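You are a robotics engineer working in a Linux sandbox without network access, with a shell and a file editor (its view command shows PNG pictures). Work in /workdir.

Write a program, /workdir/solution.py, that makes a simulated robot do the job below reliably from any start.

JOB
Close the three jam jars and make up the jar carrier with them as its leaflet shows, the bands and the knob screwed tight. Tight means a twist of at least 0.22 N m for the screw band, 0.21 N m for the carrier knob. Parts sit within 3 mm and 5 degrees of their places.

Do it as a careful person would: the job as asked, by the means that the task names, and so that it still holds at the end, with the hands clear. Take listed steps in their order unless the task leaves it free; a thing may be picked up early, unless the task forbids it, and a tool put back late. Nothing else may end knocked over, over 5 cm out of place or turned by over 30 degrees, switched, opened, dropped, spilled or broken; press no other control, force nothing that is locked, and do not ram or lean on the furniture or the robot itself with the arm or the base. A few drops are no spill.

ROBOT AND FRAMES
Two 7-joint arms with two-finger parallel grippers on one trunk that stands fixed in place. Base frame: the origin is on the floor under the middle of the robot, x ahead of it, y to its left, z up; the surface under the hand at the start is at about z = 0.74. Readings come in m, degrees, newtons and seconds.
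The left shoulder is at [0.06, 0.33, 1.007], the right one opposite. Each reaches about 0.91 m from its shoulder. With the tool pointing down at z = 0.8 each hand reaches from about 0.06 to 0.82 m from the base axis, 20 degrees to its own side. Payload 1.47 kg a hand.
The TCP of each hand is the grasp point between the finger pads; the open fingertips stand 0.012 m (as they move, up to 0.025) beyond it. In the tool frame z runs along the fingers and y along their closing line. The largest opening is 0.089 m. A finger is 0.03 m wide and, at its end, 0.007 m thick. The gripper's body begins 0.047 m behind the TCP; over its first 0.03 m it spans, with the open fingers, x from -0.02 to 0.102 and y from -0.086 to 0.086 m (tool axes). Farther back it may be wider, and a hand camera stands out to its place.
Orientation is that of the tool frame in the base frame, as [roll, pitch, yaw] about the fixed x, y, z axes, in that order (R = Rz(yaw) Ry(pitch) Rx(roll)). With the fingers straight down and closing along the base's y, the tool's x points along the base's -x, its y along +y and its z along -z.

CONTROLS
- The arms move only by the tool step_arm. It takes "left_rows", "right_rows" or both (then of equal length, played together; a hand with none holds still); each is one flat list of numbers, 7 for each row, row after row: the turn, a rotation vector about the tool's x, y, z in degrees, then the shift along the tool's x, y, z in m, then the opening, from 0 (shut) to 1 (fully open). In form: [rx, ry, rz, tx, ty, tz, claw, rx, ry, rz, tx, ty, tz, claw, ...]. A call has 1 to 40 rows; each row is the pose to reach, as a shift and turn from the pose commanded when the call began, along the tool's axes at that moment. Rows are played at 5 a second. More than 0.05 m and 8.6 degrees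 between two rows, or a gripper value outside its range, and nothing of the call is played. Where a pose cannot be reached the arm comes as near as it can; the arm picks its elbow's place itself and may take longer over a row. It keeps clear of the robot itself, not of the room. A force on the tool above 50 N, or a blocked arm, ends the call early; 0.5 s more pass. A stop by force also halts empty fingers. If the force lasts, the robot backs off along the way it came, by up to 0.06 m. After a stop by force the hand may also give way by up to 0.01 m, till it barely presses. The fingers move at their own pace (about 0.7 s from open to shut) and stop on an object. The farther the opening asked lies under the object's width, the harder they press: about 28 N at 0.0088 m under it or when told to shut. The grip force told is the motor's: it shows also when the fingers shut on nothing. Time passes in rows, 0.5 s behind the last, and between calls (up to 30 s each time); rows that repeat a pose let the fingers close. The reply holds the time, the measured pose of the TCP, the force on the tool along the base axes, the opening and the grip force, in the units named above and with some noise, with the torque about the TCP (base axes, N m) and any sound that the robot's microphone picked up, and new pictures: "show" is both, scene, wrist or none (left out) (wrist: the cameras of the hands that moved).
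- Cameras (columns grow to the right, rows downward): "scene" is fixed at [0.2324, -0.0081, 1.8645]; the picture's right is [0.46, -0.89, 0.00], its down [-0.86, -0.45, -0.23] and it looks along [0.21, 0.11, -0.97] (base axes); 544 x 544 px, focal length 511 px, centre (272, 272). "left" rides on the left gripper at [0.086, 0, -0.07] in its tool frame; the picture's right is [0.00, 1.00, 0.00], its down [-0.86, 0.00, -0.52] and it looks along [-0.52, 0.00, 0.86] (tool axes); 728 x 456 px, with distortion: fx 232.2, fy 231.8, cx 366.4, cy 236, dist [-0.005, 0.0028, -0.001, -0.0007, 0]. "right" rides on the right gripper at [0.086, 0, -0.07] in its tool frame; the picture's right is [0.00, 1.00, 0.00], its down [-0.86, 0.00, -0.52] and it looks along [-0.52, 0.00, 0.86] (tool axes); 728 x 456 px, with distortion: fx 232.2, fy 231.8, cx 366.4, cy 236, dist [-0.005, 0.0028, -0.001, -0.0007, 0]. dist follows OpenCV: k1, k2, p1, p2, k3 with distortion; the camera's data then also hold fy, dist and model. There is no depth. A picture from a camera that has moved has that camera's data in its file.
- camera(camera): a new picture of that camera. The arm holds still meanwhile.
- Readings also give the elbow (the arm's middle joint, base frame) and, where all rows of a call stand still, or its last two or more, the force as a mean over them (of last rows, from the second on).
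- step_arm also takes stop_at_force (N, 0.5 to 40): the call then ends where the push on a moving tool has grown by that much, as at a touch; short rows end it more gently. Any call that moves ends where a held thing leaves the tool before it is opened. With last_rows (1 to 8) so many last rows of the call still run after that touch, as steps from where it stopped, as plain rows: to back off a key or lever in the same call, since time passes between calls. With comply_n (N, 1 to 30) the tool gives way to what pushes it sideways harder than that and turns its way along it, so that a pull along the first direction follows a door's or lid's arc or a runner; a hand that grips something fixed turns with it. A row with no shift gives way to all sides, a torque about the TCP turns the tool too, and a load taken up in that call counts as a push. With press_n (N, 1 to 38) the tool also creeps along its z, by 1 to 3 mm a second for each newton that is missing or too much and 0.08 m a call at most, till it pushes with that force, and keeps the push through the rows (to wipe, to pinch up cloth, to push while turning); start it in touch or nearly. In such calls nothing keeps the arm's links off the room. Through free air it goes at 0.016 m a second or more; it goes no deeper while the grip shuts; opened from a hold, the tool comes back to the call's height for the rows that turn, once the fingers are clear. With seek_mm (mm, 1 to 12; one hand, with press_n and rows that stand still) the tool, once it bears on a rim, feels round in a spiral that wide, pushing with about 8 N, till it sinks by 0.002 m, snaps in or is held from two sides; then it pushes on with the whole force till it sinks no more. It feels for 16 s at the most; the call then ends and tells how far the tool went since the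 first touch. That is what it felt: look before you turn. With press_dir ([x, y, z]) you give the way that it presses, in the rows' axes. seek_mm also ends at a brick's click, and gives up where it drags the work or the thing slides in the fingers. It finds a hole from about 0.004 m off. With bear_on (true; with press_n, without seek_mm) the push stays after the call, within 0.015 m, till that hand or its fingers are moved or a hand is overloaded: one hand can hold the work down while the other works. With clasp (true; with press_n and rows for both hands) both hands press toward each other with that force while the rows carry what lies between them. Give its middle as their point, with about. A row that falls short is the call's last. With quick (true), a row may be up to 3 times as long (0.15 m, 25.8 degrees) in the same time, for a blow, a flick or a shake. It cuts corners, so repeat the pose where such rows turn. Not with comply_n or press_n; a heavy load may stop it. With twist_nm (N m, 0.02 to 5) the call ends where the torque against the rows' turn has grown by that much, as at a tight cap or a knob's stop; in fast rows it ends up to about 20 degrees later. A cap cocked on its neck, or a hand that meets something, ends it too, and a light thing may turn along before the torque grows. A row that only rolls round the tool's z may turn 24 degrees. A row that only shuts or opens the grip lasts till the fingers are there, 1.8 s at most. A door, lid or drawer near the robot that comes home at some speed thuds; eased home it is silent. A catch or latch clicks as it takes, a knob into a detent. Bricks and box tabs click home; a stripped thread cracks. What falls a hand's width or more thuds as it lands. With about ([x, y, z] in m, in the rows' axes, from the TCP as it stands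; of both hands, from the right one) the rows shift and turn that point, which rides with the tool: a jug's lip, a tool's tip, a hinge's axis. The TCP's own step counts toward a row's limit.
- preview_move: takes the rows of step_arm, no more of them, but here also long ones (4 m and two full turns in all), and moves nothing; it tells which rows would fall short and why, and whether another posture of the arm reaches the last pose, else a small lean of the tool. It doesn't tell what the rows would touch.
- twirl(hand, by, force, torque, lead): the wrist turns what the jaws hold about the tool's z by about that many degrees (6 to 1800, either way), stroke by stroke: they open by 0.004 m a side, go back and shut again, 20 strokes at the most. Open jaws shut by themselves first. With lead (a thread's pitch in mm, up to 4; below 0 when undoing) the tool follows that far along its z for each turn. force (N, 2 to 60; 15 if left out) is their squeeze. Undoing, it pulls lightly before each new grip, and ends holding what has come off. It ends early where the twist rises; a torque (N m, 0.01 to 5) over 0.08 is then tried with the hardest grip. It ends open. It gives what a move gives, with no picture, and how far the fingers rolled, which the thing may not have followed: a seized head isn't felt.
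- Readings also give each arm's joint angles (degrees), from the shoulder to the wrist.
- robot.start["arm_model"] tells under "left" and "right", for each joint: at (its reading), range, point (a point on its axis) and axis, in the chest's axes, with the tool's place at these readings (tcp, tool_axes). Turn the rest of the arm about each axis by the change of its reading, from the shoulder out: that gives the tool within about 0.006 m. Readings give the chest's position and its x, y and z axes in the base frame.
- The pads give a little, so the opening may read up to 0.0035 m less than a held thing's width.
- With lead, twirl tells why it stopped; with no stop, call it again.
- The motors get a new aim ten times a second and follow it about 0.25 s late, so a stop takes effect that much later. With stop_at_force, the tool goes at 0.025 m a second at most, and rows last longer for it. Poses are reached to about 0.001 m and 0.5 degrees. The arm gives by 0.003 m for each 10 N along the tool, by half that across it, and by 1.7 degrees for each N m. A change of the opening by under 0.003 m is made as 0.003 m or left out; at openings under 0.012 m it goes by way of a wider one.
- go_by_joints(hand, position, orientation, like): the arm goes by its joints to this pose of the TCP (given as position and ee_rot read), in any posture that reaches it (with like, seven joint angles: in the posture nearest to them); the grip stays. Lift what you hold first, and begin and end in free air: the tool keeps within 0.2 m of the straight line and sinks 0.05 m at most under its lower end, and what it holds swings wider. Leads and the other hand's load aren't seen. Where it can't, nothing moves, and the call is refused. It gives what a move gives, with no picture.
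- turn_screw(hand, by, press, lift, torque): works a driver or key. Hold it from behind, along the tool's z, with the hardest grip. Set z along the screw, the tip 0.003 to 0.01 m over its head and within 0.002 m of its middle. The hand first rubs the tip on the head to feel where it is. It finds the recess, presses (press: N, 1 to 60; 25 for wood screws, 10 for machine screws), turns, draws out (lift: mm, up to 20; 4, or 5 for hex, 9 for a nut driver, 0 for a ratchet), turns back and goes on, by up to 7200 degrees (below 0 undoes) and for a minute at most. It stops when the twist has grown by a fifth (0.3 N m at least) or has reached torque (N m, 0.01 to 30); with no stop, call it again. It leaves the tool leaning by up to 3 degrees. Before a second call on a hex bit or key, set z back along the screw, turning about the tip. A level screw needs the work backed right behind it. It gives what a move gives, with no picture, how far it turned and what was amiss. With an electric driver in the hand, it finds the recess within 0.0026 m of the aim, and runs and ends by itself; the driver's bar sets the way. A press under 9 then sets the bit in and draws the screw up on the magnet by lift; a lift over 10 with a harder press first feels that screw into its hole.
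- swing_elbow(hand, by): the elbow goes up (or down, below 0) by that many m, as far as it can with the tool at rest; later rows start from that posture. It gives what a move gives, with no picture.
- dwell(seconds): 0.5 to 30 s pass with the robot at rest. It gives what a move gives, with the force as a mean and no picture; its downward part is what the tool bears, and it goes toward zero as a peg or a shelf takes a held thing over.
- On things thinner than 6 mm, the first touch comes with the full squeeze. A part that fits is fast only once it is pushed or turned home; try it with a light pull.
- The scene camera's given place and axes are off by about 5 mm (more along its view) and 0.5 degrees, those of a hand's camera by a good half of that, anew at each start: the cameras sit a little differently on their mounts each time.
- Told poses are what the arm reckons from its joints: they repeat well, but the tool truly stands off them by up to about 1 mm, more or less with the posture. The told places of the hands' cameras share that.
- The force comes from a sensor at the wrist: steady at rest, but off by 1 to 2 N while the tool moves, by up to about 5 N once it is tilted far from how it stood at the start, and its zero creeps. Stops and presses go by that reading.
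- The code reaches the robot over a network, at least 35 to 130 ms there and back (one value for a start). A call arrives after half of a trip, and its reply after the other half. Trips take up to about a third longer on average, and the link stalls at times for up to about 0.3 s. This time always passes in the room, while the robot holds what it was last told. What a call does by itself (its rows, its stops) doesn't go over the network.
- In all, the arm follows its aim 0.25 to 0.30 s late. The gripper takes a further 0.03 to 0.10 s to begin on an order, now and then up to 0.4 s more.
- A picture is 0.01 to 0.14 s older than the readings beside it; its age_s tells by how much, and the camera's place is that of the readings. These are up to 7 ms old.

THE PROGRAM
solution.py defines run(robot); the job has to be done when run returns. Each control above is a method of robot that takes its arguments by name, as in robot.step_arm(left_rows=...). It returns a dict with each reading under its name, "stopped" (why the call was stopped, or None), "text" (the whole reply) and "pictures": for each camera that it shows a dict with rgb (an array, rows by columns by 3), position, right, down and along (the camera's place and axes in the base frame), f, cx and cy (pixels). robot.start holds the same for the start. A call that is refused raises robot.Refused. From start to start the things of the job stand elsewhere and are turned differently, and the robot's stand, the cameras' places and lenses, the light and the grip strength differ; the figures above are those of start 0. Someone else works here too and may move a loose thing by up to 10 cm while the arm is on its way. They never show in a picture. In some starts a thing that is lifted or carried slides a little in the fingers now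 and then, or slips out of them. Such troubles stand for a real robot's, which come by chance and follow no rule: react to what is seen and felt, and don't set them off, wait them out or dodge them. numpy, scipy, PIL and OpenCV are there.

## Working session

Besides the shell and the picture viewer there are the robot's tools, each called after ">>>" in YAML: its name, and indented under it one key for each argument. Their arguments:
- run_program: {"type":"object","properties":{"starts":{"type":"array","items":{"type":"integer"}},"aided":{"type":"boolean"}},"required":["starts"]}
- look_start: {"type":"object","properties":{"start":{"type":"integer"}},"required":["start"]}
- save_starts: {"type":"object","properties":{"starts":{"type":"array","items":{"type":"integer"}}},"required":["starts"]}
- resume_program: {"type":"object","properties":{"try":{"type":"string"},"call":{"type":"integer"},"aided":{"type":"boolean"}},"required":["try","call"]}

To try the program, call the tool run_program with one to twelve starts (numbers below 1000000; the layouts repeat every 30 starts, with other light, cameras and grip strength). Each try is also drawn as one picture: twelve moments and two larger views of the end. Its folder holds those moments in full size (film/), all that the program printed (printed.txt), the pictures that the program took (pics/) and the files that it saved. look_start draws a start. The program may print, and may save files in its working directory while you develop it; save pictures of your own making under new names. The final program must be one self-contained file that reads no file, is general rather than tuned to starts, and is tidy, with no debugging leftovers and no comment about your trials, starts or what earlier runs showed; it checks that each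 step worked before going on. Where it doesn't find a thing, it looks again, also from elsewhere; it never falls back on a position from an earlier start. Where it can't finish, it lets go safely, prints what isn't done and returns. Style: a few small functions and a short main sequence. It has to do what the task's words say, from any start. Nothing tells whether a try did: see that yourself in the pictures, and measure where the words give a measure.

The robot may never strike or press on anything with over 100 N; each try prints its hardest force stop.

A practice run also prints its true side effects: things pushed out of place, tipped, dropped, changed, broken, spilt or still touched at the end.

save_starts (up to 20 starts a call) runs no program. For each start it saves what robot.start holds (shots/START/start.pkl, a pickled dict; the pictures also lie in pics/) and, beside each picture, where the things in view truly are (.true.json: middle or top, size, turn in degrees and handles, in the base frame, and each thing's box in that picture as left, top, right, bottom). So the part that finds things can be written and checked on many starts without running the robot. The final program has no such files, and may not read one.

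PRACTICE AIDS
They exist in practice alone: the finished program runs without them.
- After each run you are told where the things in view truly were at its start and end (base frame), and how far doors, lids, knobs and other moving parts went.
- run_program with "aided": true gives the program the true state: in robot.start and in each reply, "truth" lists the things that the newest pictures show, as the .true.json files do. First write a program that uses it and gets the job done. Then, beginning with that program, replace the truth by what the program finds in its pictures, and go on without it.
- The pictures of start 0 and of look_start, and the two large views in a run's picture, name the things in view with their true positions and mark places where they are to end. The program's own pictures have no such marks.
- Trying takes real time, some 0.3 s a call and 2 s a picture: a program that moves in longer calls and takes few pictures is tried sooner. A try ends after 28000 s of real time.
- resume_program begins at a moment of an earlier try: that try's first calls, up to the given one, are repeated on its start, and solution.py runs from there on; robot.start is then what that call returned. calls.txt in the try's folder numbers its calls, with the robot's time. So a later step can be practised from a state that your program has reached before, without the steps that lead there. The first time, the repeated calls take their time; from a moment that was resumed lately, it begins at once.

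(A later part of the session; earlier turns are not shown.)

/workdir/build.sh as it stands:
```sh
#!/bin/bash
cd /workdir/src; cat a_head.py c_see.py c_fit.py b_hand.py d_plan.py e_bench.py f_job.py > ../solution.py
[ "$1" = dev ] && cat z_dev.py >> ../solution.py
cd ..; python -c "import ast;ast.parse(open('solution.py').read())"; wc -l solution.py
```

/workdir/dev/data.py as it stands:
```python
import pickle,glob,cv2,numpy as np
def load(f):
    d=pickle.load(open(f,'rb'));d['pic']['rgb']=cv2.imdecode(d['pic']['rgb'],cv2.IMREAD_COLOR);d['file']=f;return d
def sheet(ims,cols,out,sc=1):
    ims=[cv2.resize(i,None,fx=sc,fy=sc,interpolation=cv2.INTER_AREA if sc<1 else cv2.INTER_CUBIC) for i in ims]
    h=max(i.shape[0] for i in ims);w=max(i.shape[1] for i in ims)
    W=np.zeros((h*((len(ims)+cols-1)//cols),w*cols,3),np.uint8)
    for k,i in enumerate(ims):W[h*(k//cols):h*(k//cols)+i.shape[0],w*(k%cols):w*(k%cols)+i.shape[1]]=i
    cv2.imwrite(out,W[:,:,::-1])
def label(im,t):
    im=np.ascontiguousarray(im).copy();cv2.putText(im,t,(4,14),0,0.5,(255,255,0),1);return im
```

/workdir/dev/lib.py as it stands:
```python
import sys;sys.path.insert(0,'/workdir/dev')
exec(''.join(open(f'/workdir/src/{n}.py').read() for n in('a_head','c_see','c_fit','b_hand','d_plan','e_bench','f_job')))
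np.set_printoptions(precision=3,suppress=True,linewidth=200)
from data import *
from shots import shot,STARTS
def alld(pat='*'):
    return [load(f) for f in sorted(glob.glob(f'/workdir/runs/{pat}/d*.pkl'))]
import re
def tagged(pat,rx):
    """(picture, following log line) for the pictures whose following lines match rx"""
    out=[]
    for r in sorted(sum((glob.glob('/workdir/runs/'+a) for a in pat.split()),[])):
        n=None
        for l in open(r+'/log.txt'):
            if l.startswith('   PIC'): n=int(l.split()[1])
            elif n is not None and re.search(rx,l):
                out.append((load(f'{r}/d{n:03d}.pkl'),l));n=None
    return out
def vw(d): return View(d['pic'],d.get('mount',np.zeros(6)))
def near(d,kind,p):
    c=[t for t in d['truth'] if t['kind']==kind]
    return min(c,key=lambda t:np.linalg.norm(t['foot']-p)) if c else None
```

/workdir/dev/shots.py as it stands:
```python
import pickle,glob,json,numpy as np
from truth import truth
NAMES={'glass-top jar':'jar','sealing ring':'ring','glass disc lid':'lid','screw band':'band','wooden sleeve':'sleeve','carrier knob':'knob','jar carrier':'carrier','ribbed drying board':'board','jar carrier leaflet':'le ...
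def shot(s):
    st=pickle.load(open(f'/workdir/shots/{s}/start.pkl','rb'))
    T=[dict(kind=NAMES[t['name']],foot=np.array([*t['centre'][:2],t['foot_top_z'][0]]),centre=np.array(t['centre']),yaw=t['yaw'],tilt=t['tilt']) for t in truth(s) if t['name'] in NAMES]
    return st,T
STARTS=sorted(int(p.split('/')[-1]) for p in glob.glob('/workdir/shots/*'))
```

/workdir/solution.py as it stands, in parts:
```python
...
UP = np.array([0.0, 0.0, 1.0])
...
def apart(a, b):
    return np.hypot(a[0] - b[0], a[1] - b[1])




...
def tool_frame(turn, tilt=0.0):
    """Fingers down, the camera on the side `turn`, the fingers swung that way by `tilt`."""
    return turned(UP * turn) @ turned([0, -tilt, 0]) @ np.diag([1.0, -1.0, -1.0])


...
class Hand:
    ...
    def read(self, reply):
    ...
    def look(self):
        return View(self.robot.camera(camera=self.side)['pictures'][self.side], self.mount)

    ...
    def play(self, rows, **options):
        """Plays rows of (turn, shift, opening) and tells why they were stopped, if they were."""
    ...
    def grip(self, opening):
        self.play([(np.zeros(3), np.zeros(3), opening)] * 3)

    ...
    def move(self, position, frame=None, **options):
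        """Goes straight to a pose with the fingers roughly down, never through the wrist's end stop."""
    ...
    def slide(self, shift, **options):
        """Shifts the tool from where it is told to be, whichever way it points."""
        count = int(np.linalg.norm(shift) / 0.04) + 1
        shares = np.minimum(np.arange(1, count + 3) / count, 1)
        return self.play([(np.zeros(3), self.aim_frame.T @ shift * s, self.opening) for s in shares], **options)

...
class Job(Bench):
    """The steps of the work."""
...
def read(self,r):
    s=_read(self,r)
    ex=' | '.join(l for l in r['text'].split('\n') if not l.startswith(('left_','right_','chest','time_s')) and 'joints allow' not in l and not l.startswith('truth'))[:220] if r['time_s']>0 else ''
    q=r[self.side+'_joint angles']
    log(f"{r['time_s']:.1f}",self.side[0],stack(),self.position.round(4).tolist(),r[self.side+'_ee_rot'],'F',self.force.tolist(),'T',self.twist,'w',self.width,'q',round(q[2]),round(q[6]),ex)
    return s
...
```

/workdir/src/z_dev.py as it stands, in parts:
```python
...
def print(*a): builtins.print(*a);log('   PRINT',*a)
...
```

```bash
cd /workdir && python dev/rep.py '021_start4[5789]' '021_start60' 2>&1 | cut -c1-220; for s in 45 47 48 49 60; do echo == $s; grep -B4 "left the tool" runs/021_start$s/log.txt | cut -c1-200; done
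```

```text
== 021_start45 245
   74.1  LOC carrier see_carrier<calibrate<make_up None share 0.13 moved None ERR None 0
   189.9 r move<travel<bring [0.4085, -0.0593, 0.9385] [-179.8, 0.2, 50.6 ...  w 0.0 q 54 -17 heard: thud | stopped in row 9 (right hand): the held thing left the tool; the commanded pose is now the measured one
   189.9  PRINT Looking again: the ring slipped out of the fingers
   191.4 r move<park<survey [0.4083, -0.0601, 1.0001] [-179.7, 0.1, 50.5] ...  w 0.0 q 51 -20 heard: thud
   318.5  PRINT Not finished: no ring is within reach
   twists [] loc err p50/p95 [1.1 1.6]
== 021_start47 151
   116.7 l move<travel<bring [0.476, 0.2509, 0.9426] [179.8, -0.1, -9.9]  ...  w 0.004 q 41 -5 stopped in row 5 (left hand): the held thing left the tool; the commanded pose is now the measured one
   116.7  PRINT Looking again: the jar slipped out of the fingers
   118.1 l move<travel<survey [0.4762, 0.2508, 0.9899] [179.8, -0.1, -9.9 ...  w 0.0889 q 39 -6 heard: thud
   207.2  PRINT Not finished: no jar is within reach
   twists [] loc err p50/p95 [0.4 1. ]
== 021_start48 518
   123.5  HOLD jar grasp<take 0.002 [ 1.4 -0.3 -1.2 3.5] share 0.67 TRUE (([-0.7, 0.7, -0. ]), 0)
   224.1 r move<travel<bring [0.5174, -0.3343, 0.939] [-180.0, 0.0, -21.7 ...  w 0.0 q 33 21 heard: thud | stopped in row 6 (right hand): the held thing left the tool; the commanded pose is now the measured one
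   224.1  PRINT Looking again: the ring slipped out of the fingers
   326.8  HOLD lid review_hold<put_on 0.002 [0.7 0.4 3.1 0.4] share 0.66 TRUE (([1.1, 0.2, 2.2]), 0)
   326.8  HOLD lid review_hold<put_on 0.012 [0.7 0.4 3.1 0.4] share 0.66 TRUE (([1.1, 0.2, 2.2]), 0)
   412.2  LOC lid see_seat<put_on<fit [ 0.6295 -0.1024 0.826 ] share 0.66 moved [1.9 1.7] ERR [ 2.5 -0.4 0. ] 0
   570.6  SHORT band 16.6
   574.6  SEEK [ -2.1 -0.2 -17.1]
   658.1 l move<travel<tighten_band [0.5336, -0.0553, 0.9625] [-179.8, -0 ...  w 0.0053 q 20 49 stopped in row 4 (left hand): the held thing left the tool; the commanded pose is now the measured one
   660.0  PRINT Not finished: the band slipped out of the fingers
   twists [0.43] loc err p50/p95 [0.6 1.4]
== 021_start49 573
   116.5  LOC jar take<fit<make_up None share 0.00 moved None ERR None 0
   116.5  PRINT Looking again: the jar is no longer where it stood
   321.6  LOC lid check_seated<fit<make_up [0.5237 0.1121 0.826 ] share 0.46 moved [3.8 3.3] ERR [2.7 4.1 0. ] 0
   321.6  PRINT Looking again: the lid does not sit in its place
   414.9  LOC mouth see_seat<put_on<fit None share 0.21 moved None ERR None 0
   414.9  PRINT Looking again: the seat of the lid does not show
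   478.5  LOC mouth see_seat<put_on<fit None share 0.18 moved None ERR None 0
   478.5  PRINT Looking again: the seat of the lid does not show
   580.5 r move<travel<bring [0.5816, -0.33, 0.9316] [-179.9, 0.0, -0.1]  ...  w 0.0127 q 29 5 heard: thud | stopped in row 7 (right hand): the held thing left the tool; the commanded pose is now the measured one
   583.9  PRINT Looking again: the lid slipped out of the fingers
   669.1  PRINT Looking again: the lid is no longer where it stood
   747.3  PRINT Looking again: the lid is no longer where it stood
   825.6  PRINT Looking again: the lid is no longer where it stood
   848.8  PRINT Not finished: the lid is no longer where it stood
   twists [] loc err p50/p95 [0.9 1.3]
== 021_start60 245
   192.6 r move<travel<bring [0.545, 0.1313, 0.9376] [-179.8, 0.2, 49.9]  ...  w 0.0 q 41 6 stopped in row 11 (right hand): the held thing left the tool; the commanded pose is now the measured one
   192.6  PRINT Looking again: the ring slipped out of the fingers
   319.7  PRINT Not finished: no ring is within reach
   twists [] loc err p50/p95 [0.7 1.2]
== 45
185.6 r grip<grasp<take [0.3805, -0.371, 0.7791] [-179.9, 0.2, -13.9] F [0.3, 0.2, 0.4] T -0.01 w 0.0109 q 36 2 
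   PIC 33 grasp<take
   HOLD ring grasp<take 0.002 [-0.4  0.2 -1.   0. ] share 0.73 TRUE (array([-0.3, -0.4,  0. ]), 0)
187.6 r move<travel<bring [0.3806, -0.3707, 0.9387] [-179.9, 0.2, -13.9] F [0.2, 0.3, 0.0] T -0.01 w 0.0109 q 26 -6 
189.9 r move<travel<bring [0.4085, -0.0593, 0.9385] [-179.8, 0.2, 50.6] F [0.3, 0.1, 0.3] T 0.0 w 0.0 q 54 -17 heard: thud | stopped in row 9 (right hand): the held thing left the tool; the commanded 
== 47
113.8 l move<take<fit [0.4758, 0.2501, 0.7994] [179.8, 0.0, -9.9] F [0.0, -0.1, 0.1] T 0.0 w 0.0724 q 36 8 
115.2 l grip<grasp<take [0.476, 0.2505, 0.7996] [179.8, 0.0, -9.9] F [0.4, -0.4, 0.1] T -0.02 w 0.0576 q 36 8 
   PIC 23 grasp<take
   HOLD jar grasp<take 0.002 [ 0.4  0.1 -0.3  0.4] share 0.78 TRUE (array([0.2, 0.4, 0. ]), 0)
116.7 l move<travel<bring [0.476, 0.2509, 0.9426] [179.8, -0.1, -9.9] F [-0.2, -0.1, -0.6] T -0.01 w 0.004 q 41 -5 stopped in row 5 (left hand): the held thing left the tool; the commanded pose is now
== 48
220.9 r move<take<fit [0.5172, -0.3343, 0.7792] [-180.0, 0.0, -21.7] F [0.0, -0.4, 0.2] T 0.0 w 0.0216 q 29 33 stopped in row 3 (right hand): the force on the tool changed by as much as was asked; the
222.3 r grip<grasp<take [0.5172, -0.3343, 0.7792] [179.9, 0.0, -21.7] F [0.0, -0.3, 0.1] T 0.01 w 0.0109 q 29 33 
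   PIC 38 grasp<take
   HOLD ring grasp<take 0.002 [-0.4 -0.4  0.7 -0. ] share 0.78 TRUE (array([-0.5,  0.5,  0. ]), 0)
224.1 r move<travel<bring [0.5174, -0.3343, 0.939] [-180.0, 0.0, -21.7] F [-0.1, 0.3, 0.0] T 0.0 w 0.0 q 33 21 heard: thud | stopped in row 6 (right hand): the held thing left the tool; the commanded 
--
   HOLD band review_hold<close_jar 0.002 [-0.5 -0.3  2.2  1.4] share 0.61 TRUE (array([-1.5, -0.1,  1.4]), 0)
   HOLD band review_hold<close_jar 0.012 [-0.5 -0.3  2.2  1.4] share 0.63 TRUE (array([-1.5, -0.1,  1.4]), 0)
654.2 r grip<tighten_band<close_jar [0.2799, -0.58, 1.0499] [179.9, -0.1, 0.1] F [-0.2, -0.2, -0.1] T -0.01 w 0.0887 q -1 -48 
656.9 r swing_to<tighten_band<close_jar [0.5002, -0.2, 1.0695] [179.3, 89.7, -90.5] F [2.6, -1.1, -0.4] T 0.36 w 0.0887 q -3 47 
658.1 l move<travel<tighten_band [0.5336, -0.0553, 0.9625] [-179.8, -0.1, 3.4] F [-0.2, -0.1, -0.4] T -0.01 w 0.0053 q 20 49 stopped in row 4 (left hand): the held thing left the tool; the commanded p
== 49
576.9 r move<take<fit [0.5819, -0.3298, 0.7648] [-179.9, 0.0, -0.1] F [1.1, -0.5, 0.1] T 0.01 w 0.0619 q 24 13 
578.3 r grip<grasp<take [0.582, -0.3298, 0.7647] [-179.9, 0.0, -0.1] F [1.0, -0.6, -0.1] T 0.0 w 0.0477 q 24 13 
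   PIC 107 grasp<take
   HOLD lid grasp<take 0.002 [-0.1 -0.3  0.9 -0.5] share 0.77 TRUE (array([-0.1,  0.2, -0. ]), 0)
580.5 r move<travel<bring [0.5816, -0.33, 0.9316] [-179.9, 0.0, -0.1] F [1.2, -0.3, -0.1] T 0.0 w 0.0127 q 29 5 heard: thud | stopped in row 7 (right hand): the held thing left the tool; the commanded
== 60
187.9 r grip<grasp<take [0.5123, -0.247, 0.7792] [180.0, 0.0, 14.0] F [0.4, -0.3, -0.6] T 0.02 w 0.0109 q 33 10 
   PIC 33 grasp<take
   HOLD ring grasp<take 0.002 [-0.1  0.1 -0.6 -0.7] share 0.77 TRUE (array([-1.2,  0.4, -0. ]), 1)
189.9 r move<travel<bring [0.5123, -0.2471, 0.9382] [180.0, 0.0, 14.0] F [0.0, -0.4, -0.7] T 0.01 w 0.0109 q 39 -4 
192.6 r move<travel<bring [0.545, 0.1313, 0.9376] [-179.8, 0.2, 49.9] F [-0.4, -0.6, -0.8] T 0.02 w 0.0 q 41 6 stopped in row 11 (right hand): the held thing left the tool; the commanded pose is now t
```

```bash
cd /workdir && cat > t.py <<'E'
import sys;sys.path.insert(0,'dev')
from lib import *
ims=[]
for n in (31,32,33):
    d=load(f'runs/021_start60/d0{n}.pkl');im=d['pic']['rgb'];print(d['tag'],d['position'])
    ims.append(np.uint8(255*(im[40:400,150:580]/255)**0.7))
d=load('runs/021_start60/d004.pkl');ims.append(np.uint8(255*(d['pic']['rgb'][40:400,150:580]/255)**0.7))
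sheet(ims,2,'t.png',1.5)
E
python t.py
```

```text
take<fit [ 0.516 -0.245  0.857]
take<fit [ 0.513 -0.247  0.798]
grasp<take [ 0.512 -0.247  0.779]
```

View /workdir/t.png

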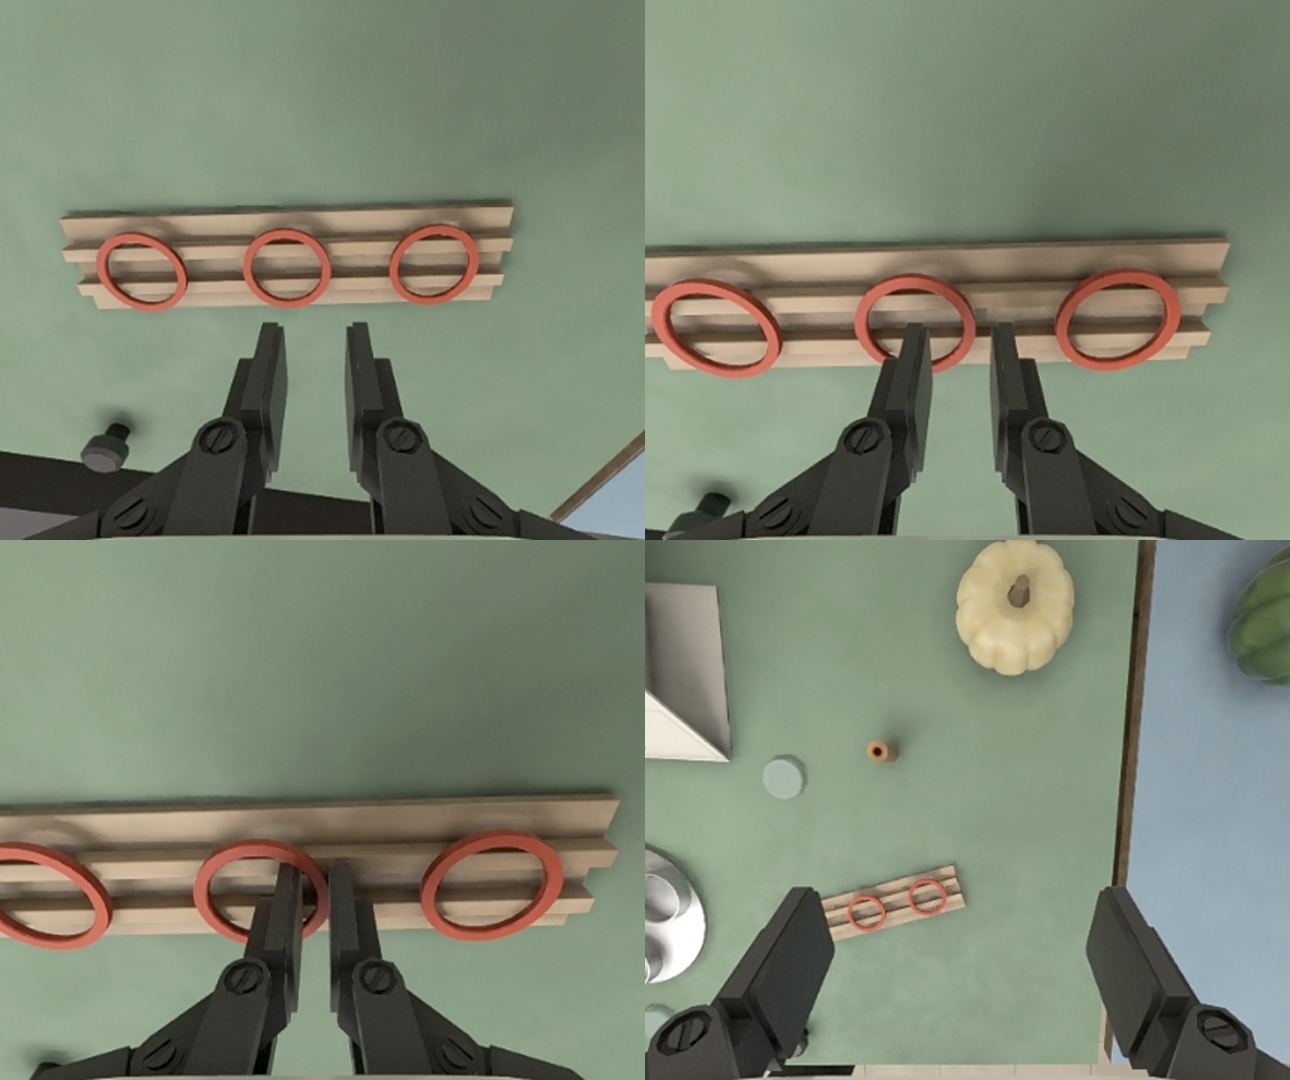

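```bash
cd /workdir && for r in runs/003_start0 runs/004_start0 runs/005_start0 runs/009_start4 runs/010_start4; do echo "== $r"; grep -n -i -B3 -A3 "ring" $r/printed.txt | grep -v "^--" | cut -c1-150 | head -22; done | head -120
```

```text
== runs/003_start0
== runs/004_start0
103-76.1 l go [0.35 0.42 1.  ] -> [0.349, 0.4204, 0.9996] [-180.0, 0.1, -159.9] F [0.3, -0.3, 0.1] T [0.04, 0.03, 0.01] w 0.0756 0.0 q7 -136.7  
104-78.7 r go [ 0.486 -0.15   0.85 ] -> [0.4867, -0.1495, 0.8498] [-179.9, 0.0, 106.0] F [-0.6, 0.2, 0.2] T [-0.04, -0.1, 0.0] w 0.06 0.0 q7 -87.8  
105-80.0 r go [ 0.486  -0.15    0.7747] -> [0.4863, -0.15, 0.7748] [180.0, -0.1, 106.2] F [-0.4, 0.2, 0.5] T [-0.02, -0.06, 0.01] w 0.06 0.1 q7 -94.8 
106:   T sealing ring [0.486, -0.15, 0.756] yaw -74.0 tilt 0 [0.754, 0.758] [0.049, 0.049, 0.004]
107:   T sealing ring [0.508, -0.229, 0.756] yaw -74.0 tilt 0 [0.754, 0.758] [0.049, 0.049, 0.004]
108:   T sealing ring [0.53, -0.308, 0.756] yaw -74.0 tilt 0 [0.754, 0.758] [0.049, 0.049, 0.004]
109-81.7 r go [ 0.486  -0.15    0.7747] -> [0.4863, -0.15, 0.7748] [180.0, -0.1, 106.2] F [-0.3, 0.1, 0.5] T [-0.02, -0.05, 0.01] w 0.0528 0.1 q7 -94.
110:   T sealing ring [0.486, -0.15, 0.756] yaw -74.0 tilt 0 [0.754, 0.758] [0.049, 0.049, 0.004]
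111:   T sealing ring [0.508, -0.229, 0.756] yaw -74.0 tilt 0 [0.754, 0.758] [0.049, 0.049, 0.004]
112:   T sealing ring [0.53, -0.308, 0.756] yaw -74.0 tilt 0 [0.754, 0.758] [0.049, 0.049, 0.004]
113-83.2 r go [ 0.486  -0.15    0.7747] -> [0.4863, -0.15, 0.7748] [180.0, -0.1, 106.2] F [-0.2, 0.3, 0.4] T [-0.04, -0.04, 0.01] w 0.05 0.1 q7 -94.8 
114:   T sealing ring [0.486, -0.15, 0.756] yaw -74.0 tilt 0 [0.754, 0.758] [0.049, 0.049, 0.004]
115:   T sealing ring [0.508, -0.229, 0.756] yaw -74.0 tilt 0 [0.754, 0.758] [0.049, 0.049, 0.004]
116:   T sealing ring [0.53, -0.308, 0.756] yaw -74.0 tilt 0 [0.754, 0.758] [0.049, 0.049, 0.004]
117-84.6 r go [ 0.486  -0.15    0.7747] -> [0.4863, -0.15, 0.7748] [180.0, -0.1, 106.2] F [-0.2, 0.1, 0.4] T [-0.01, -0.04, 0.01] w 0.0471 0.8 q7 -94.
118:   T sealing ring [0.486, -0.15, 0.756] yaw -74.0 tilt 0 [0.754, 0.758] [0.049, 0.049, 0.004]
119:   T sealing ring [0.508, -0.229, 0.756] yaw -74.0 tilt 0 [0.754, 0.758] [0.049, 0.049, 0.004]
120:   T sealing ring [0.53, -0.308, 0.756] yaw -74.0 tilt 0 [0.754, 0.758] [0.049, 0.049, 0.004]
121-86.3 r go [ 0.486  -0.15    0.7747] -> [0.4863, -0.15, 0.7748] [180.0, -0.1, 106.2] F [-0.3, 0.2, 0.5] T [-0.03, -0.05, 0.01] w 0.0445 0.8 q7 -94.
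122:   T sealing ring [0.486, -0.15, 0.756] yaw -74.0 tilt 0 [0.754, 0.758] [0.049, 0.049, 0.004]
123:   T sealing ring [0.508, -0.229, 0.756] yaw -74.0 tilt 0 [0.754, 0.758] [0.049, 0.049, 0.004]
124:   T sealing ring [0.53, -0.308, 0.756] yaw -74.0 tilt 0 [0.754, 0.758] [0.049, 0.049, 0.004]
== runs/005_start0
4-board top 0.7459546007695126
5-82.9 r go [ 0.4861 -0.1503  0.7687] -> [0.4857, -0.1504, 0.7685] [-179.9, 0.0, 106.2] F [0.0, 0.1, -0.1] T [-0.03, -0.01, 0.0] w 0.06 0.1 q7 -95.2  
6-84.5 r go [ 0.4861 -0.1503  0.7687] -> [0.4861, -0.1503, 0.7697] [179.9, 0.0, 106.2] F [0.1, 0.0, 2.8] T [-0.04, -0.01, 0.0] w 0.0464 0.8 q7 -95.1  
7:    T {'name': 'sealing ring', 'centre': [0.486, -0.15, 0.756], 'size': [0.049, 0.049, 0.004], 'yaw': -73.0, 'tilt': 0, 'foot_top_z': [0.754, 0.758]
8-85.9 r go [ 0.4861 -0.1503  0.7727] -> [0.4865, -0.1501, 0.7726] [-179.9, 0.0, 106.2] F [0.3, 0.1, 0.0] T [-0.02, 0.03, 0.0] w 0.046 0.3 q7 -94.8  
9:    T {'name': 'sealing ring', 'centre': [0.486, -0.15, 0.756], 'size': [0.049, 0.049, 0.004], 'yaw': -72.0, 'tilt': 0, 'foot_top_z': [0.754, 0.758]
10-87.4 r go [ 0.4861 -0.1503  0.7767] -> [0.4863, -0.1505, 0.7771] [-179.9, 0.0, 106.2] F [0.1, 0.3, -0.1] T [-0.04, 0.01, 0.0] w 0.046 0.1 q7 -94.4 
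11:    T {'name': 'sealing ring', 'centre': [0.486, -0.151, 0.756], 'size': [0.049, 0.049, 0.004], 'yaw': -72.0, 'tilt': 0, 'foot_top_z': [0.754, 0.75
12-88.9 r go [ 0.4861 -0.1503  0.7867] -> [0.4861, -0.1504, 0.7863] [-179.9, 0.0, 106.2] F [-0.2, 0.3, 0.0] T [-0.05, -0.03, -0.01] w 0.046 0.0 q7 -93
13:    T {'name': 'sealing ring', 'centre': [0.486, -0.151, 0.756], 'size': [0.049, 0.049, 0.004], 'yaw': -72.0, 'tilt': 0, 'foot_top_z': [0.754, 0.75
14-90.3 r go [ 0.4861 -0.1503  0.81  ] -> [0.4862, -0.1504, 0.8099] [-179.9, 0.0, 106.2] F [-0.1, 0.1, -0.1] T [-0.01, -0.02, -0.01] w 0.046 0.0 q7 -9
15:    T {'name': 'sealing ring', 'centre': [0.486, -0.151, 0.756], 'size': [0.049, 0.049, 0.004], 'yaw': -72.0, 'tilt': 0, 'foot_top_z': [0.754, 0.75
16-92.0 r go [ 0.4861 -0.1503  0.773 ] -> [0.4873, -0.1491, 0.7811] [-179.7, -0.2, 106.2] F [-5.1, -0.7, 16.8] T [-0.17, 0.3, -0.01] w 0.0477 4.0 q7 -
17-94.2 r go [ 0.4861 -0.1503  0.773 ] -> [0.4872, -0.1494, 0.7817] [-179.4, -0.1, 106.2] F [-0.1, 0.2, 0.2] T [-0.02, -0.02, 0.0] w 0.06 0.0 q7 -93.7
18-95.0 r go [ 0.4861 -0.1503  0.8   ] -> [0.4856, -0.15, 0.7993] [-180.0, 0.2, 106.2] F [-0.3, 0.1, -0.2] T [0.0, -0.03, 0.0] w 0.06 0.1 q7 -91.4  
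19-96.3 r go [ 0.508 -0.229  0.8  ] -> [0.5074, -0.2291, 0.8006] [-180.0, 0.1, 106.2] F [0.0, 0.3, 0.2] T [-0.02, -0.01, 0.0] w 0.06 0.1 q7 -102.1  
20-97.5 r go [ 0.508 -0.229  0.772] -> [0.5075, -0.2295, 0.7724] [-180.0, 0.2, 106.1] F [0.0, 0.3, 0.1] T [-0.05, -0.01, 0.0] w 0.06 0.1 q7 -104.4  
21-99.2 r go [ 0.508 -0.229  0.772] -> [0.5075, -0.2294, 0.7724] [-180.0, 0.2, 106.1] F [-0.3, 0.2, 0.5] T [-0.03, -0.03, -0.01] w 0.0405 1.1 q7 -104.
22:    T {'name': 'sealing ring', 'centre': [0.507, -0.229, 0.756], 'size': [0.049, 0.049, 0.004], 'yaw': -74.0, 'tilt': 0, 'foot_top_z': [0.754, 0.75
23-101.5 r go [ 0.508 -0.229  0.8  ] -> [0.5072, -0.229, 0.8] [-180.0, 0.2, 106.1] F [-0.5, 0.2, 0.0] T [-0.03, -0.07, 0.0] w 0.0401 0.1 q7 -101.7  
24:    T {'name': 'sealing ring', 'centre': [0.507, -0.228, 0.756], 'size': [0.049, 0.049, 0.004], 'yaw': -74.0, 'tilt': 0, 'foot_top_z': [0.754, 0.75
25-103.0 r go [ 0.508 -0.229  0.773] -> [0.509, -0.2289, 0.7821] [-179.7, 0.0, 106.0] F [-6.3, -1.0, 19.5] T [-0.11, 0.46, 0.0] w 0.042 5.1 q7 -104.4 
== runs/009_start4
== runs/010_start4
```

```bash
cd /workdir && sed -n '25,34p' runs/005_start0/printed.txt | cut -c1-200; echo; sed -n '121,128p' runs/004_start0/printed.txt | cut -c1-200; echo; grep -v "^    T" runs/006_start0/printed.txt | cut -c1-170 | head -40; tail -32 runs/006_start0/solution.py
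```

```text
103.0 r go [ 0.508 -0.229  0.773] -> [0.509, -0.2289, 0.7821] [-179.7, 0.0, 106.0] F [-6.3, -1.0, 19.5] T [-0.11, 0.46, 0.0] w 0.042 5.1 q7 -104.4  
105.3 r go [ 0.508 -0.229  0.773] -> [0.5092, -0.2293, 0.7826] [-179.7, 0.0, 106.0] F [0.0, 0.3, 0.0] T [-0.04, -0.01, 0.0] w 0.06 0.0 q7 -104.2  
106.2 r go [ 0.508 -0.229  0.8  ] -> [0.5069, -0.2287, 0.8003] [179.9, -0.1, 106.0] F [-0.2, 0.3, 0.1] T [-0.04, -0.03, 0.0] w 0.06 0.0 q7 -102.5  
108.0 r go [ 0.5513 -0.3019  0.8   ] -> [0.5508, -0.3016, 0.8004] [179.9, 0.0, 106.1] F [0.0, 0.2, 0.3] T [-0.03, -0.01, 0.0] w 0.0163 0.1 q7 -114.1  
109.1 r go [ 0.5513 -0.3019  0.7745] -> [0.5526, -0.3015, 0.7794] [179.8, -0.1, 106.2] F [-1.3, 1.4, 9.6] T [-0.04, 0.14, -0.01] w 0.0163 0.2 q7 -115.7  
    T {'name': 'sealing ring', 'centre': [0.534, -0.308, 0.756], 'size': [0.049, 0.049, 0.004], 'yaw': -73.0, 'tilt': 0, 'foot_top_z': [0.754, 0.758]}
111.0 r go [ 0.5513 -0.3019  0.7745] -> [0.5512, -0.3023, 0.7794] [179.9, -0.1, 106.1] F [-3.5, 0.6, 10.9] T [-0.1, 0.19, -0.01] w 0.0108 27.3 q7 -115.8  
    T {'name': 'sealing ring', 'centre': [0.532, -0.307, 0.756], 'size': [0.049, 0.049, 0.004], 'yaw': -76.0, 'tilt': 1, 'foot_top_z': [0.754, 0.758]}
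112.5 r go [ 0.5513 -0.3019  0.81  ] -> [0.5506, -0.3027, 0.8103] [180.0, 0.1, 106.1] F [-0.2, 0.4, -0.2] T [-0.06, -0.03, 0.0] w 0.0108 27.9 q7 -112.9  
    T {'name': 'sealing ring', 'centre': [0.532, -0.308, 0.787], 'size': [0.049, 0.049, 0.004], 'yaw': -76.0, 'tilt': 1, 'foot_top_z': [0.785, 0.789]}

86.3 r go [ 0.486  -0.15    0.7747] -> [0.4863, -0.15, 0.7748] [180.0, -0.1, 106.2] F [-0.3, 0.2, 0.5] T [-0.03, -0.05, 0.01] w 0.0445 0.8 q7 -94.8  
   T sealing ring [0.486, -0.15, 0.756] yaw -74.0 tilt 0 [0.754, 0.758] [0.049, 0.049, 0.004]
   T sealing ring [0.508, -0.229, 0.756] yaw -74.0 tilt 0 [0.754, 0.758] [0.049, 0.049, 0.004]
   T sealing ring [0.53, -0.308, 0.756] yaw -74.0 tilt 0 [0.754, 0.758] [0.049, 0.049, 0.004]
87.5 r go [ 0.486 -0.15   0.79 ] -> [0.4859, -0.1503, 0.7895] [180.0, -0.1, 106.2] F [0.0, 0.2, -0.1] T [-0.03, 0.0, 0.0] w 0.0441 0.2 q7 -93.4  
   T sealing ring [0.485, -0.15, 0.756] yaw -74.0 tilt 0 [0.754, 0.758] [0.049, 0.049, 0.004]
   T sealing ring [0.508, -0.229, 0.756] yaw -74.0 tilt 0 [0.754, 0.758] [0.049, 0.049, 0.004]
   T sealing ring [0.53, -0.308, 0.756] yaw -74.0 tilt 0 [0.754, 0.758] [0.049, 0.049, 0.004]

78.7 r go [ 0.486 -0.15   0.85 ] -> [0.4861, -0.1498, 0.85] [-179.8, 0.0, 106.0] F [-0.4, 0.3, 0.1] T [-0.06, -0.08, 0.0] w 0.06 0.0 q7 -87.8  
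80.0 r go [ 0.486 -0.15   0.79 ] -> [0.4858, -0.151, 0.79] [-179.9, 0.0, 106.2] F [-0.1, 0.2, 0.4] T [-0.02, -0.02, 0.0] w 0.06 0.0 q7 -92.6  
81.2 r go [ 0.486  -0.15    0.7735] -> [0.486, -0.1505, 0.7735] [-179.9, 0.0, 106.2] F [0.1, 0.0, 0.2] T [0.0, 0.0, 0.0] w 0.06 0.1 q7 -95.0  
83.2 r go [ 0.486  -0.15    0.7735] -> [0.486, -0.1504, 0.7738] [-179.9, 0.0, 106.2] F [0.2, 0.3, 0.6] T [0.0, -0.04, -0.01] w 0.0352 1.5 q7 -95.0  
84.3 r go [ 0.486 -0.15   0.785] -> [0.4856, -0.1501, 0.7846] [-179.9, 0.0, 106.2] F [-0.1, 0.1, -0.2] T [-0.01, -0.01, 0.0] w 0.0352 1.6 q7 -93.9  
89.2 r go [ 0.486 -0.15   0.785] -> [0.4858, -0.1502, 0.7846] [-179.9, 0.0, 106.2] F [-0.2, 0.2, -0.2] T [-0.02, -0.03, 0.0] w 0.0352 0.2 q7 -93.9  
90.4 r go [ 0.486 -0.15   0.776] -> [0.4861, -0.1502, 0.7759] [-179.9, 0.0, 106.2] F [-0.4, 0.2, 0.1] T [-0.03, -0.07, 0.0] w 0.0352 0.9 q7 -94.7  
92.0 r go [ 0.486 -0.15   0.776] -> [0.4861, -0.1502, 0.7759] [-179.9, 0.0, 106.2] F [-0.4, 0.2, 0.2] T [-0.02, -0.07, 0.01] w 0.06 0.0 q7 -94.7  
93.2 r go [ 0.486 -0.15   0.79 ] -> [0.4862, -0.1504, 0.7898] [-179.9, 0.0, 106.2] F [0.0, 0.2, 0.1] T [-0.02, -0.02, 0.0] w 0.06 0.1 q7 -93.4  
94.5 r go [ 0.486  -0.15    0.7735] -> [0.4857, -0.1504, 0.7735] [-179.9, 0.0, 106.2] F [-0.1, 0.3, 0.2] T [-0.04, -0.02, 0.0] w 0.06 0.1 q7 -94.7  
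96.7 r go [ 0.486  -0.15    0.7735] -> [0.4859, -0.15, 0.7746] [-179.9, -0.1, 106.1] F [-0.8, -0.2, 2.8] T [0.0, 0.03, 0.02] w 0.03 18.3 q7 -94.6  
97.7 r go [ 0.486 -0.15   0.785] -> [0.4852, -0.1506, 0.7843] [-180.0, -0.2, 106.2] F [-0.1, 0.0, -0.9] T [0.08, 0.0, 0.0] w 0.03 18.2 q7 -93.8  
102.6 r go [ 0.486 -0.15   0.785] -> [0.4854, -0.1504, 0.7843] [-180.0, -0.2, 106.2] F [-0.2, 0.0, -1.0] T [0.08, -0.02, 0.0] w 0.03 18.3 q7 -93.8  
103.8 r go [ 0.486 -0.15   0.776] -> [0.4857, -0.1505, 0.7756] [-180.0, -0.2, 106.2] F [-0.4, 0.1, -1.1] T [0.07, -0.03, -0.01] w 0.03 18.4 q7 -94.6  
105.4 r go [ 0.486 -0.15   0.776] -> [0.4856, -0.1505, 0.7755] [179.9, 0.3, 106.2] F [-0.4, 0.3, 0.0] T [-0.04, -0.07, 0.0] w 0.0604 0.1 q7 -93.9  
106.7 r go [ 0.485 -0.15   0.79 ] -> [0.4845, -0.1502, 0.79] [179.9, 0.3, 106.2] F [-0.4, 0.4, 0.2] T [-0.06, -0.06, 0.0] w 0.0604 0.1 q7 -92.4  
107.8 r go [ 0.485  -0.15    0.7735] -> [0.4848, -0.1503, 0.7732] [180.0, 0.3, 106.2] F [-0.2, 0.1, 0.3] T [-0.01, -0.04, 0.0] w 0.0604 0.1 q7 -93.8  
109.8 r go [ 0.485  -0.15    0.7735] -> [0.4847, -0.1503, 0.7735] [179.9, 0.3, 106.2] F [-0.5, 0.1, 1.2] T [0.02, -0.06, 0.0] w 0.03 24.4 q7 -93.8  
110.9 r go [ 0.485 -0.15   0.785] -> [0.4845, -0.1505, 0.7848] [180.0, 0.2, 106.2] F [-0.1, 0.5, -1.0] T [0.0, 0.0, 0.0] w 0.03 24.5 q7 -92.9  
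115.8 r go [ 0.485 -0.15   0.785] -> [0.4845, -0.1504, 0.7847] [180.0, 0.2, 106.2] F [-0.1, 0.5, -0.9] T [0.01, -0.01, 0.0] w 0.03 25.1 q7 -92.9  
117.0 r go [ 0.485 -0.15   0.776] -> [0.4845, -0.1502, 0.776] [180.0, 0.2, 106.2] F [-0.3, 0.4, -0.8] T [0.03, -0.02, 0.0] w 0.03 24.8 q7 -93.6  
118.6 r go [ 0.485 -0.15   0.776] -> [0.4845, -0.1502, 0.7759] [180.0, 0.2, 106.2] F [-0.3, 0.3, 0.1] T [-0.04, -0.05, 0.0] w 0.0604 0.1 q7 -93.6  
119.8 r go [ 0.484 -0.15   0.79 ] -> [0.4836, -0.1508, 0.7898] [180.0, 0.2, 106.2] F [-0.3, 0.3, 0.1] T [-0.03, -0.04, 0.0] w 0.0604 0.0 q7 -92.3  
121.0 r go [ 0.484  -0.15    0.7735] -> [0.4837, -0.1501, 0.7732] [180.0, 0.2, 106.2] F [-0.2, 0.5, 0.3] T [-0.07, -0.03, 0.0] w 0.0604 0.1 q7 -93.5  
123.1 r go [ 0.484  -0.15    0.7735] -> [0.4842, -0.15, 0.7749] [-180.0, 0.1, 106.2] F [-0.3, 0.2, 2.9] T [-0.05, 0.0, 0.01] w 0.03 28.2 q7 -93.5  
124.2 r go [ 0.484 -0.15   0.785] -> [0.4838, -0.1498, 0.7844] [-180.0, 0.0, 106.2] F [0.0, 0.4, -0.9] T [0.03, 0.02, 0.0] w 0.03 27.7 q7 -93.7  
129.0 r go [ 0.484 -0.15   0.785] -> [0.4839, -0.1498, 0.7843] [-180.0, 0.0, 106.2] F [0.1, 0.5, -0.9] T [0.01, 0.03, 0.0] w 0.03 27.8 q7 -93.7  
130.2 r go [ 0.484 -0.15   0.776] -> [0.4833, -0.1505, 0.7753] [-180.0, 0.0, 106.2] F [-0.1, 0.4, -0.9] T [0.02, 0.0, 0.01] w 0.03 28.2 q7 -94.5  
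132.0 r go [ 0.484 -0.15   0.776] -> [0.4836, -0.1506, 0.7754] [-180.0, 0.0, 106.2] F [0.1, 0.5, 0.1] T [-0.07, 0.01, 0.0] w 0.0604 0.1 q7 -94.5  
132.9 r go [ 0.484 -0.15   0.8  ] -> [0.4836, -0.1504, 0.8] [-180.0, 0.0, 106.2] F [-0.2, 0.5, 0.4] T [-0.07, -0.02, 0.0] w 0.0604 0.1 q7 -92.1  
136.5 r go [ 0.5027 -0.2106  0.8   ] -> [0.5027, -0.2107, 0.8001] [179.9, -0.1, 16.1] F [0.3, 0.3, 0.2] T [-0.04, 0.04, 0.01] w 0.0203 0.2 q7 -17.0  
137.7 r go [ 0.5027 -0.2106  0.7795] -> [0.5026, -0.211, 0.7796] [179.9, -0.1, 16.0] F [0.9, -0.1, 1.6] T [-0.01, 0.0, 0.0] w 0.0203 0.0 q7 -19.5  
139.6 r go [ 0.5027 -0.2106  0.7795] -> [0.5025, -0.211, 0.7796] [179.9, -0.1, 16.1] F [-0.2, 0.1, -0.1] T [-0.02, -0.03, 0.0] w 0.0108 28.0 q7 -19.5  
141.0 r go [ 0.5027 -0.2106  0.81  ] -> [0.5026, -0.211, 0.8101] [179.9, -0.1, 16.0] F [0.0, -0.2, -0.1] T [0.03, -0.01, 0.0] w 0.0108 28.2 q7 -15.4  
off [2.43796488e-17 1.91000000e-02 2.30000000e-02]
142.5 r go [ 0.5027 -0.2106  0.93  ] -> [0.5019, -0.2111, 0.9297] [179.9, 0.0, 16.1] F [0.2, 0.2, 0.0] T [-0.03, 0.03, 0.0] w 0.0108 27.7 q7 -1.0  
145.1 r go [ 0.5027 -0.2106  0.93  ] -> [0.5027, -0.2105, 0.9303] [180.0, 0.0, -60.0] F [0.1, 0.3, 0.3] T [-0.04, 0.0, 0.0] w 0.0108 28.1 q7 75.0  
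147.2 r go [0.5475 0.0459 0.93  ] -> [0.5474, 0.0459, 0.929] [180.0, 0.0, -59.9] F [-0.3, -0.2, 0.0] T [0.04, -0.05, 0.0] w 0.0108 28.3 q7 84.7  
148.6 r go [0.5475 0.0459 0.865 ] -> [0.5471, 0.0452, 0.8641] [180.0, 0.0, -59.9] F [0.1, 0.5, 0.5] T [-0.08, 0.0, 0.0] w 0.0108 28.4 q7 82.2  
149.9 r go [0.5475 0.0459 0.849 ] -> [0.5472, 0.0451, 0.8581] [180.0, 0.0, -59.9] F [0.1, 0.1, 0.7] T [-0.04, 0.0, 0.01] w 0.0108 28.1 q7 82.1 stopped in row 1 (right han
        r=s.robot.twirl(hand=s.h,**kw);s.sync(r);s.log(r,f'twirl {kw}');s.grip=r[s.h+'_width']/W;return r
def run(robot):
    L=Arm(robot,'left');R=Arm(robot,'right')
    def ring(r,y):
        for t in r['truth']:
            if 'ring' in t['name'] and abs(t['centre'][1]-y)<0.04: print('    T',t); return t
    R.go([0.486,-0.15,0.85],ori(106),w=0.06)
    c=[0.486,-0.15]
    for w in (0.035,0.028,0.02,0.0):
        R.go([*c,0.79],w=0.06,hold=2)
        R.z(0.7735,hold=2)
        R.go(w=w,hold=4);ring(R.shot(),-.15)
        R.z(0.785,hold=1);t=ring(R.shot(),-.15)
        R.go(hold=20);t=ring(R.shot(),-.15)
        if t['centre'][2]>0.758: R.z(0.776,hold=1,stop_at_force=3)
        R.go(w=0.06,hold=3)
        c=ring(R.shot(),-.15)['centre'][:2]
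    R.z(0.80)
    # by its wall, at the end of the ring that lies between the ribs
    u=np.array([np.cos(np.radians(106)),np.sin(np.radians(106))])
    c=np.array([0.508,-0.229])+0.0191*u
    R.go([*c,0.80],ori(16),w=0.02,hold=3);R.z(0.7795,hold=2);ring(R.shot(),-.229)
    R.go(w=0,hold=4);ring(R.shot(),-.229)
    R.z(0.81,hold=3);t=ring(R.shot(),-.229)
    off=R.R.T@(np.array(t['centre'])-R.p);print('off',off)
    R.z(0.93)
    R.go(R=ori(-60))
    tgt=np.array([0.531,0.0363,0.832+0.004])-R.R@off
    R.go([*tgt[:2],0.93]);R.z(tgt[2]+0.006,hold=2);ring(R.shot(),.036)
    R.z(tgt[2]-0.01,stop_at_force=2);ring(R.shot(),.036)
    R.go(w=0.016,hold=3);ring(R.shot(),.036)
    R.z(0.90);ring(R.shot(),.036)
```

```bash
cd /workdir && sed -n '/^def run/,$p' runs/008_start0/solution.py | cut -c1-170 | head -50; echo ======; sed -n '/^def run/,$p' runs/013_start0/solution.py | cut -c1-170 | head -30; grep -n "close_jar\|tighten_band" runs/021_start41/log.txt | head -8 | cut -c1-150; grep -v "^   " runs/021_start41/log.txt | grep -n "grip<close_jar" | cut -c1-100; awk -F'[ :]+' '{print}' runs/021_start41/calls.txt | sed -n '1,3p'
```

```text
def run(robot):
    L=Arm(robot,'left');R=Arm(robot,'right')
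    def near(r,*ns):
        for t in r['truth']:
            if any(n in t['name'] for n in ns) and np.hypot(*(np.array(t['centre'][:2])-R.p[:2]))<0.04 or 'carrier' in ns and t['name']=='jar carrier': print('    T',t['n
    J=[0.532,0.0365]
    R.go(w=0.066,hold=3);R.z(0.87);R.sync(R.r)
    for f in (15,25,38):
        R.go([*J,0.842],ori(-20),hold=2);R.sync(R.r);R.go([*J,0.842],ori(-20),hold=1)
        R.go(w=0.0,hold=3)
        R.go(press_n=f,hold=8)
        near(R.shot(),'band','top jar')
        for a in (-30,-40,-50,-70,-100):
            R.go(R=ori(a),press_n=f,twist_nm=0.4);near(R.shot(),'band','top jar','carrier')
        R.go(w=0.066,hold=3);R.z(0.87);R.sync(R.r)
    R.z(0.96)
    R.go([0.711,-0.265,0.9],ori(-60),w=0.05)
    R.z(0.80,hold=2);R.go(w=0,hold=4);near(R.shot(),'sleeve')
    R.z(0.9);R.go([0.5,0.0,0.98]);R.go([0.5,0.09,0.96],hold=3);near(R.shot(),'sleeve','carrier')
    R.z(0.93,stop_at_force=3);near(R.shot(),'sleeve','carrier')
    R.z(0.865,stop_at_force=5);near(R.shot(),'sleeve','carrier')
    R.go(w=0.035,hold=3);near(R.shot(),'sleeve','carrier');R.z(0.95);near(R.shot(),'sleeve','carrier')
    R.go([0.315,-0.12,0.95],ori(0),w=0.055)
    R.z(0.778,hold=2);R.go(w=0,hold=4);near(R.shot(),'knob')
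    R.z(0.95);R.go([0.5,0.09,0.95],ori(100));R.z(0.935,hold=2);near(R.shot(),'knob','carrier')
    R.z(0.90,stop_at_force=4);near(R.shot(),'knob','carrier')
    for k in range(5):
        R.twirl(by=720,force=25,torque=0.1,lead=1.25);near(R.shot(),'knob','carrier','sleeve')
======
def run(robot):
    R=Arm(robot,'right');L=Arm(robot,'left')
    R.go(w=0.0663,hold=2)
    R.z(0.89,hold=1)
    R.go([0.532,0.037,0.89],ori(-60),hold=3);R.sync(R.r)
    R.go([0.532,0.037,0.849],ori(-60),hold=2);R.sync(R.r)
    R.go([0.532,0.037,0.849],ori(-60),hold=2)
    R.go(w=0,hold=2);R.shot()
    R.z(0.88,step=0.01,hold=3);R.shot()
    R.z(1.08)
    R.go([0.5,0,1.08],ori(90),hold=3);near(R.shot())
    H=np.array([[0,-1,0],[0,0,-1],[-1,0,0.]]);H[:,1]=np.cross(H[:,2],H[:,0])
    L.jgo([0.5,0.13,1.01],H,like=[0,15,0,126,99,83,38])
    L.go(w=W,hold=1);L.shot()
    L.go([0.5,0,1.01],hold=2,stop_at_force=8);L.shot()
    L.go(w=0,hold=3);L.shot();r=R.shot();near(r)
    R.log(r,'held');robot.camera(camera='scene')
    for k in range(30):
        r=R.go(R=Rz(-4)@R.R,hold=3)
        if k%3==2: near(robot.camera(camera='right'))
        if abs(r['right_wrist_torque'][2])>0.9:break
    R.go(w=0.07,hold=3);near(robot.camera(camera='right'))
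    R.go(w=0,hold=3)
    for k in range(10):
        r=R.go(R=Rz(2)@R.R,hold=3)
        if k%3==2: near(robot.camera(camera='right'))
345:395.8 l move<close_jar<make_up [0.5911, 0.0644, 0.9178] [-179.8, 0.0, -4.1] F [0.8, 0.3, -0.2] T 0.01 w 0.0673 q 29 32 
346:397.1 l move<run_on<close_jar [0.5914, 0.0646, 0.851] [-179.8, 0.1, -4.1] F [0.6, 0.5, 0.0] T 0.01 w 0.0673 q 27 34 
348:400.7 l stroke<run_on<close_jar [0.5913, 0.0648, 0.8507] [-179.9, 0.0, -123.9] F [-0.6, 2.1, 3.3] T 0.02 w 0.0568 q 50 -76 
350:406.7 l move<run_on<close_jar [0.591, 0.0645, 0.8515] [179.8, 0.1, -4.0] F [0.4, 0.3, -0.7] T 0.0 w 0.0667 q 28 34 
352:410.7 l stroke<run_on<close_jar [0.5911, 0.0647, 0.8506] [179.9, 0.0, -124.0] F [-0.3, 0.7, 3.5] T 0.02 w 0.0561 q 49 -76 
354:416.7 l move<run_on<close_jar [0.5913, 0.0648, 0.8511] [179.7, 0.0, -4.2] F [0.5, 0.2, -0.6] T -0.01 w 0.0663 q 27 33 
356:420.4 l stroke<run_on<close_jar [0.5913, 0.0639, 0.8503] [179.8, -0.1, -124.1] F [-0.5, 0.2, 3.0] T 0.01 w 0.0568 q 48 -77 
358:426.0 l move<run_on<close_jar [0.5914, 0.0647, 0.8509] [-180.0, 0.0, -4.1] F [0.5, 0.5, -0.2] T -0.01 w 0.0667 q 28 34 
196:464.1 l grip<close_jar<make_up [0.5915, 0.0644, 0.8463] [180.0, 0.0, -64.1] F [0.6, 0.8, 0.0] T 
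271:622.9 l grip<close_jar<make_up [0.4997, 0.121, 0.847] [179.9, 0.1, -3.1] F [0.4, 0.8, -0.4] T -0
343:775.0 l grip<close_jar<make_up [0.5949, 0.1721, 0.8468] [-180.0, 0.1, 56.2] F [0.9, 0.3, -0.6] T
1 3.3 s go_by_joints
2 9.5 s step_arm
3 9.6 s camera
```

```bash
cd /workdir && grep -n -E " (463|464)\.[0-9] s" runs/021_start41/calls.txt; cat > exp.sh <<'E'
#!/bin/bash
# builds solution.py from the sources, the logger and an experiment that defines trial(job)
cd /workdir; ./build.sh dev >/dev/null
cat >> solution.py <<'F'
def make_up(self): trial(self)
Job.make_up=make_up
F
cat $1 >> solution.py; python -c "import ast;ast.parse(open('solution.py').read())"
E
chmod +x exp.sh; mkdir -p exp; cat > exp/table1.py <<'E'
def show(h,tag):
    h.look()
    print(tag,'F',h.force,'T',h.twist,'w',h.width,h.position,[(t['kind'],t['foot'].round(3).tolist(),t['yaw'],t['tilt']) for t in LAST['T'] if t['kind'] in('jar','band') and apart(t['foot'],h.position)<0.02])
def trial(job):
    h=job.hands[0];h.opening=0
    h.slide(0.035*UP);show(h,'up')
    h.move(np.array([0.52,-0.01,0.88]),tool_frame(20))
    h.move(np.array([0.52,-0.01,0.845]))
    h.move(np.array([0.52,-0.01,0.83]),stop_at_force=4);show(h,'down')
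    p=h.position.copy()
    for f in (10,20,30):
        h.grip(0.067);h.move(p-0.008*UP,tool_frame(20));h.grip(0)
        h.play([(np.zeros(3),np.zeros(3),0)]*8,press_n=f);show(h,f'press {f}')
        for k in range(5):
            s=h.play([(UP*a,np.zeros(3),0) for a in [*np.linspace(3,36,12),36]],press_n=f,twist_nm=0.45);show(h,f'  turn {bool(s)}')
            if s or h.twist>0.42:return
E
./exp.sh exp/table1.py
```

```text
260:260 464.1 s step_arm
261:261 464.2 s camera
```

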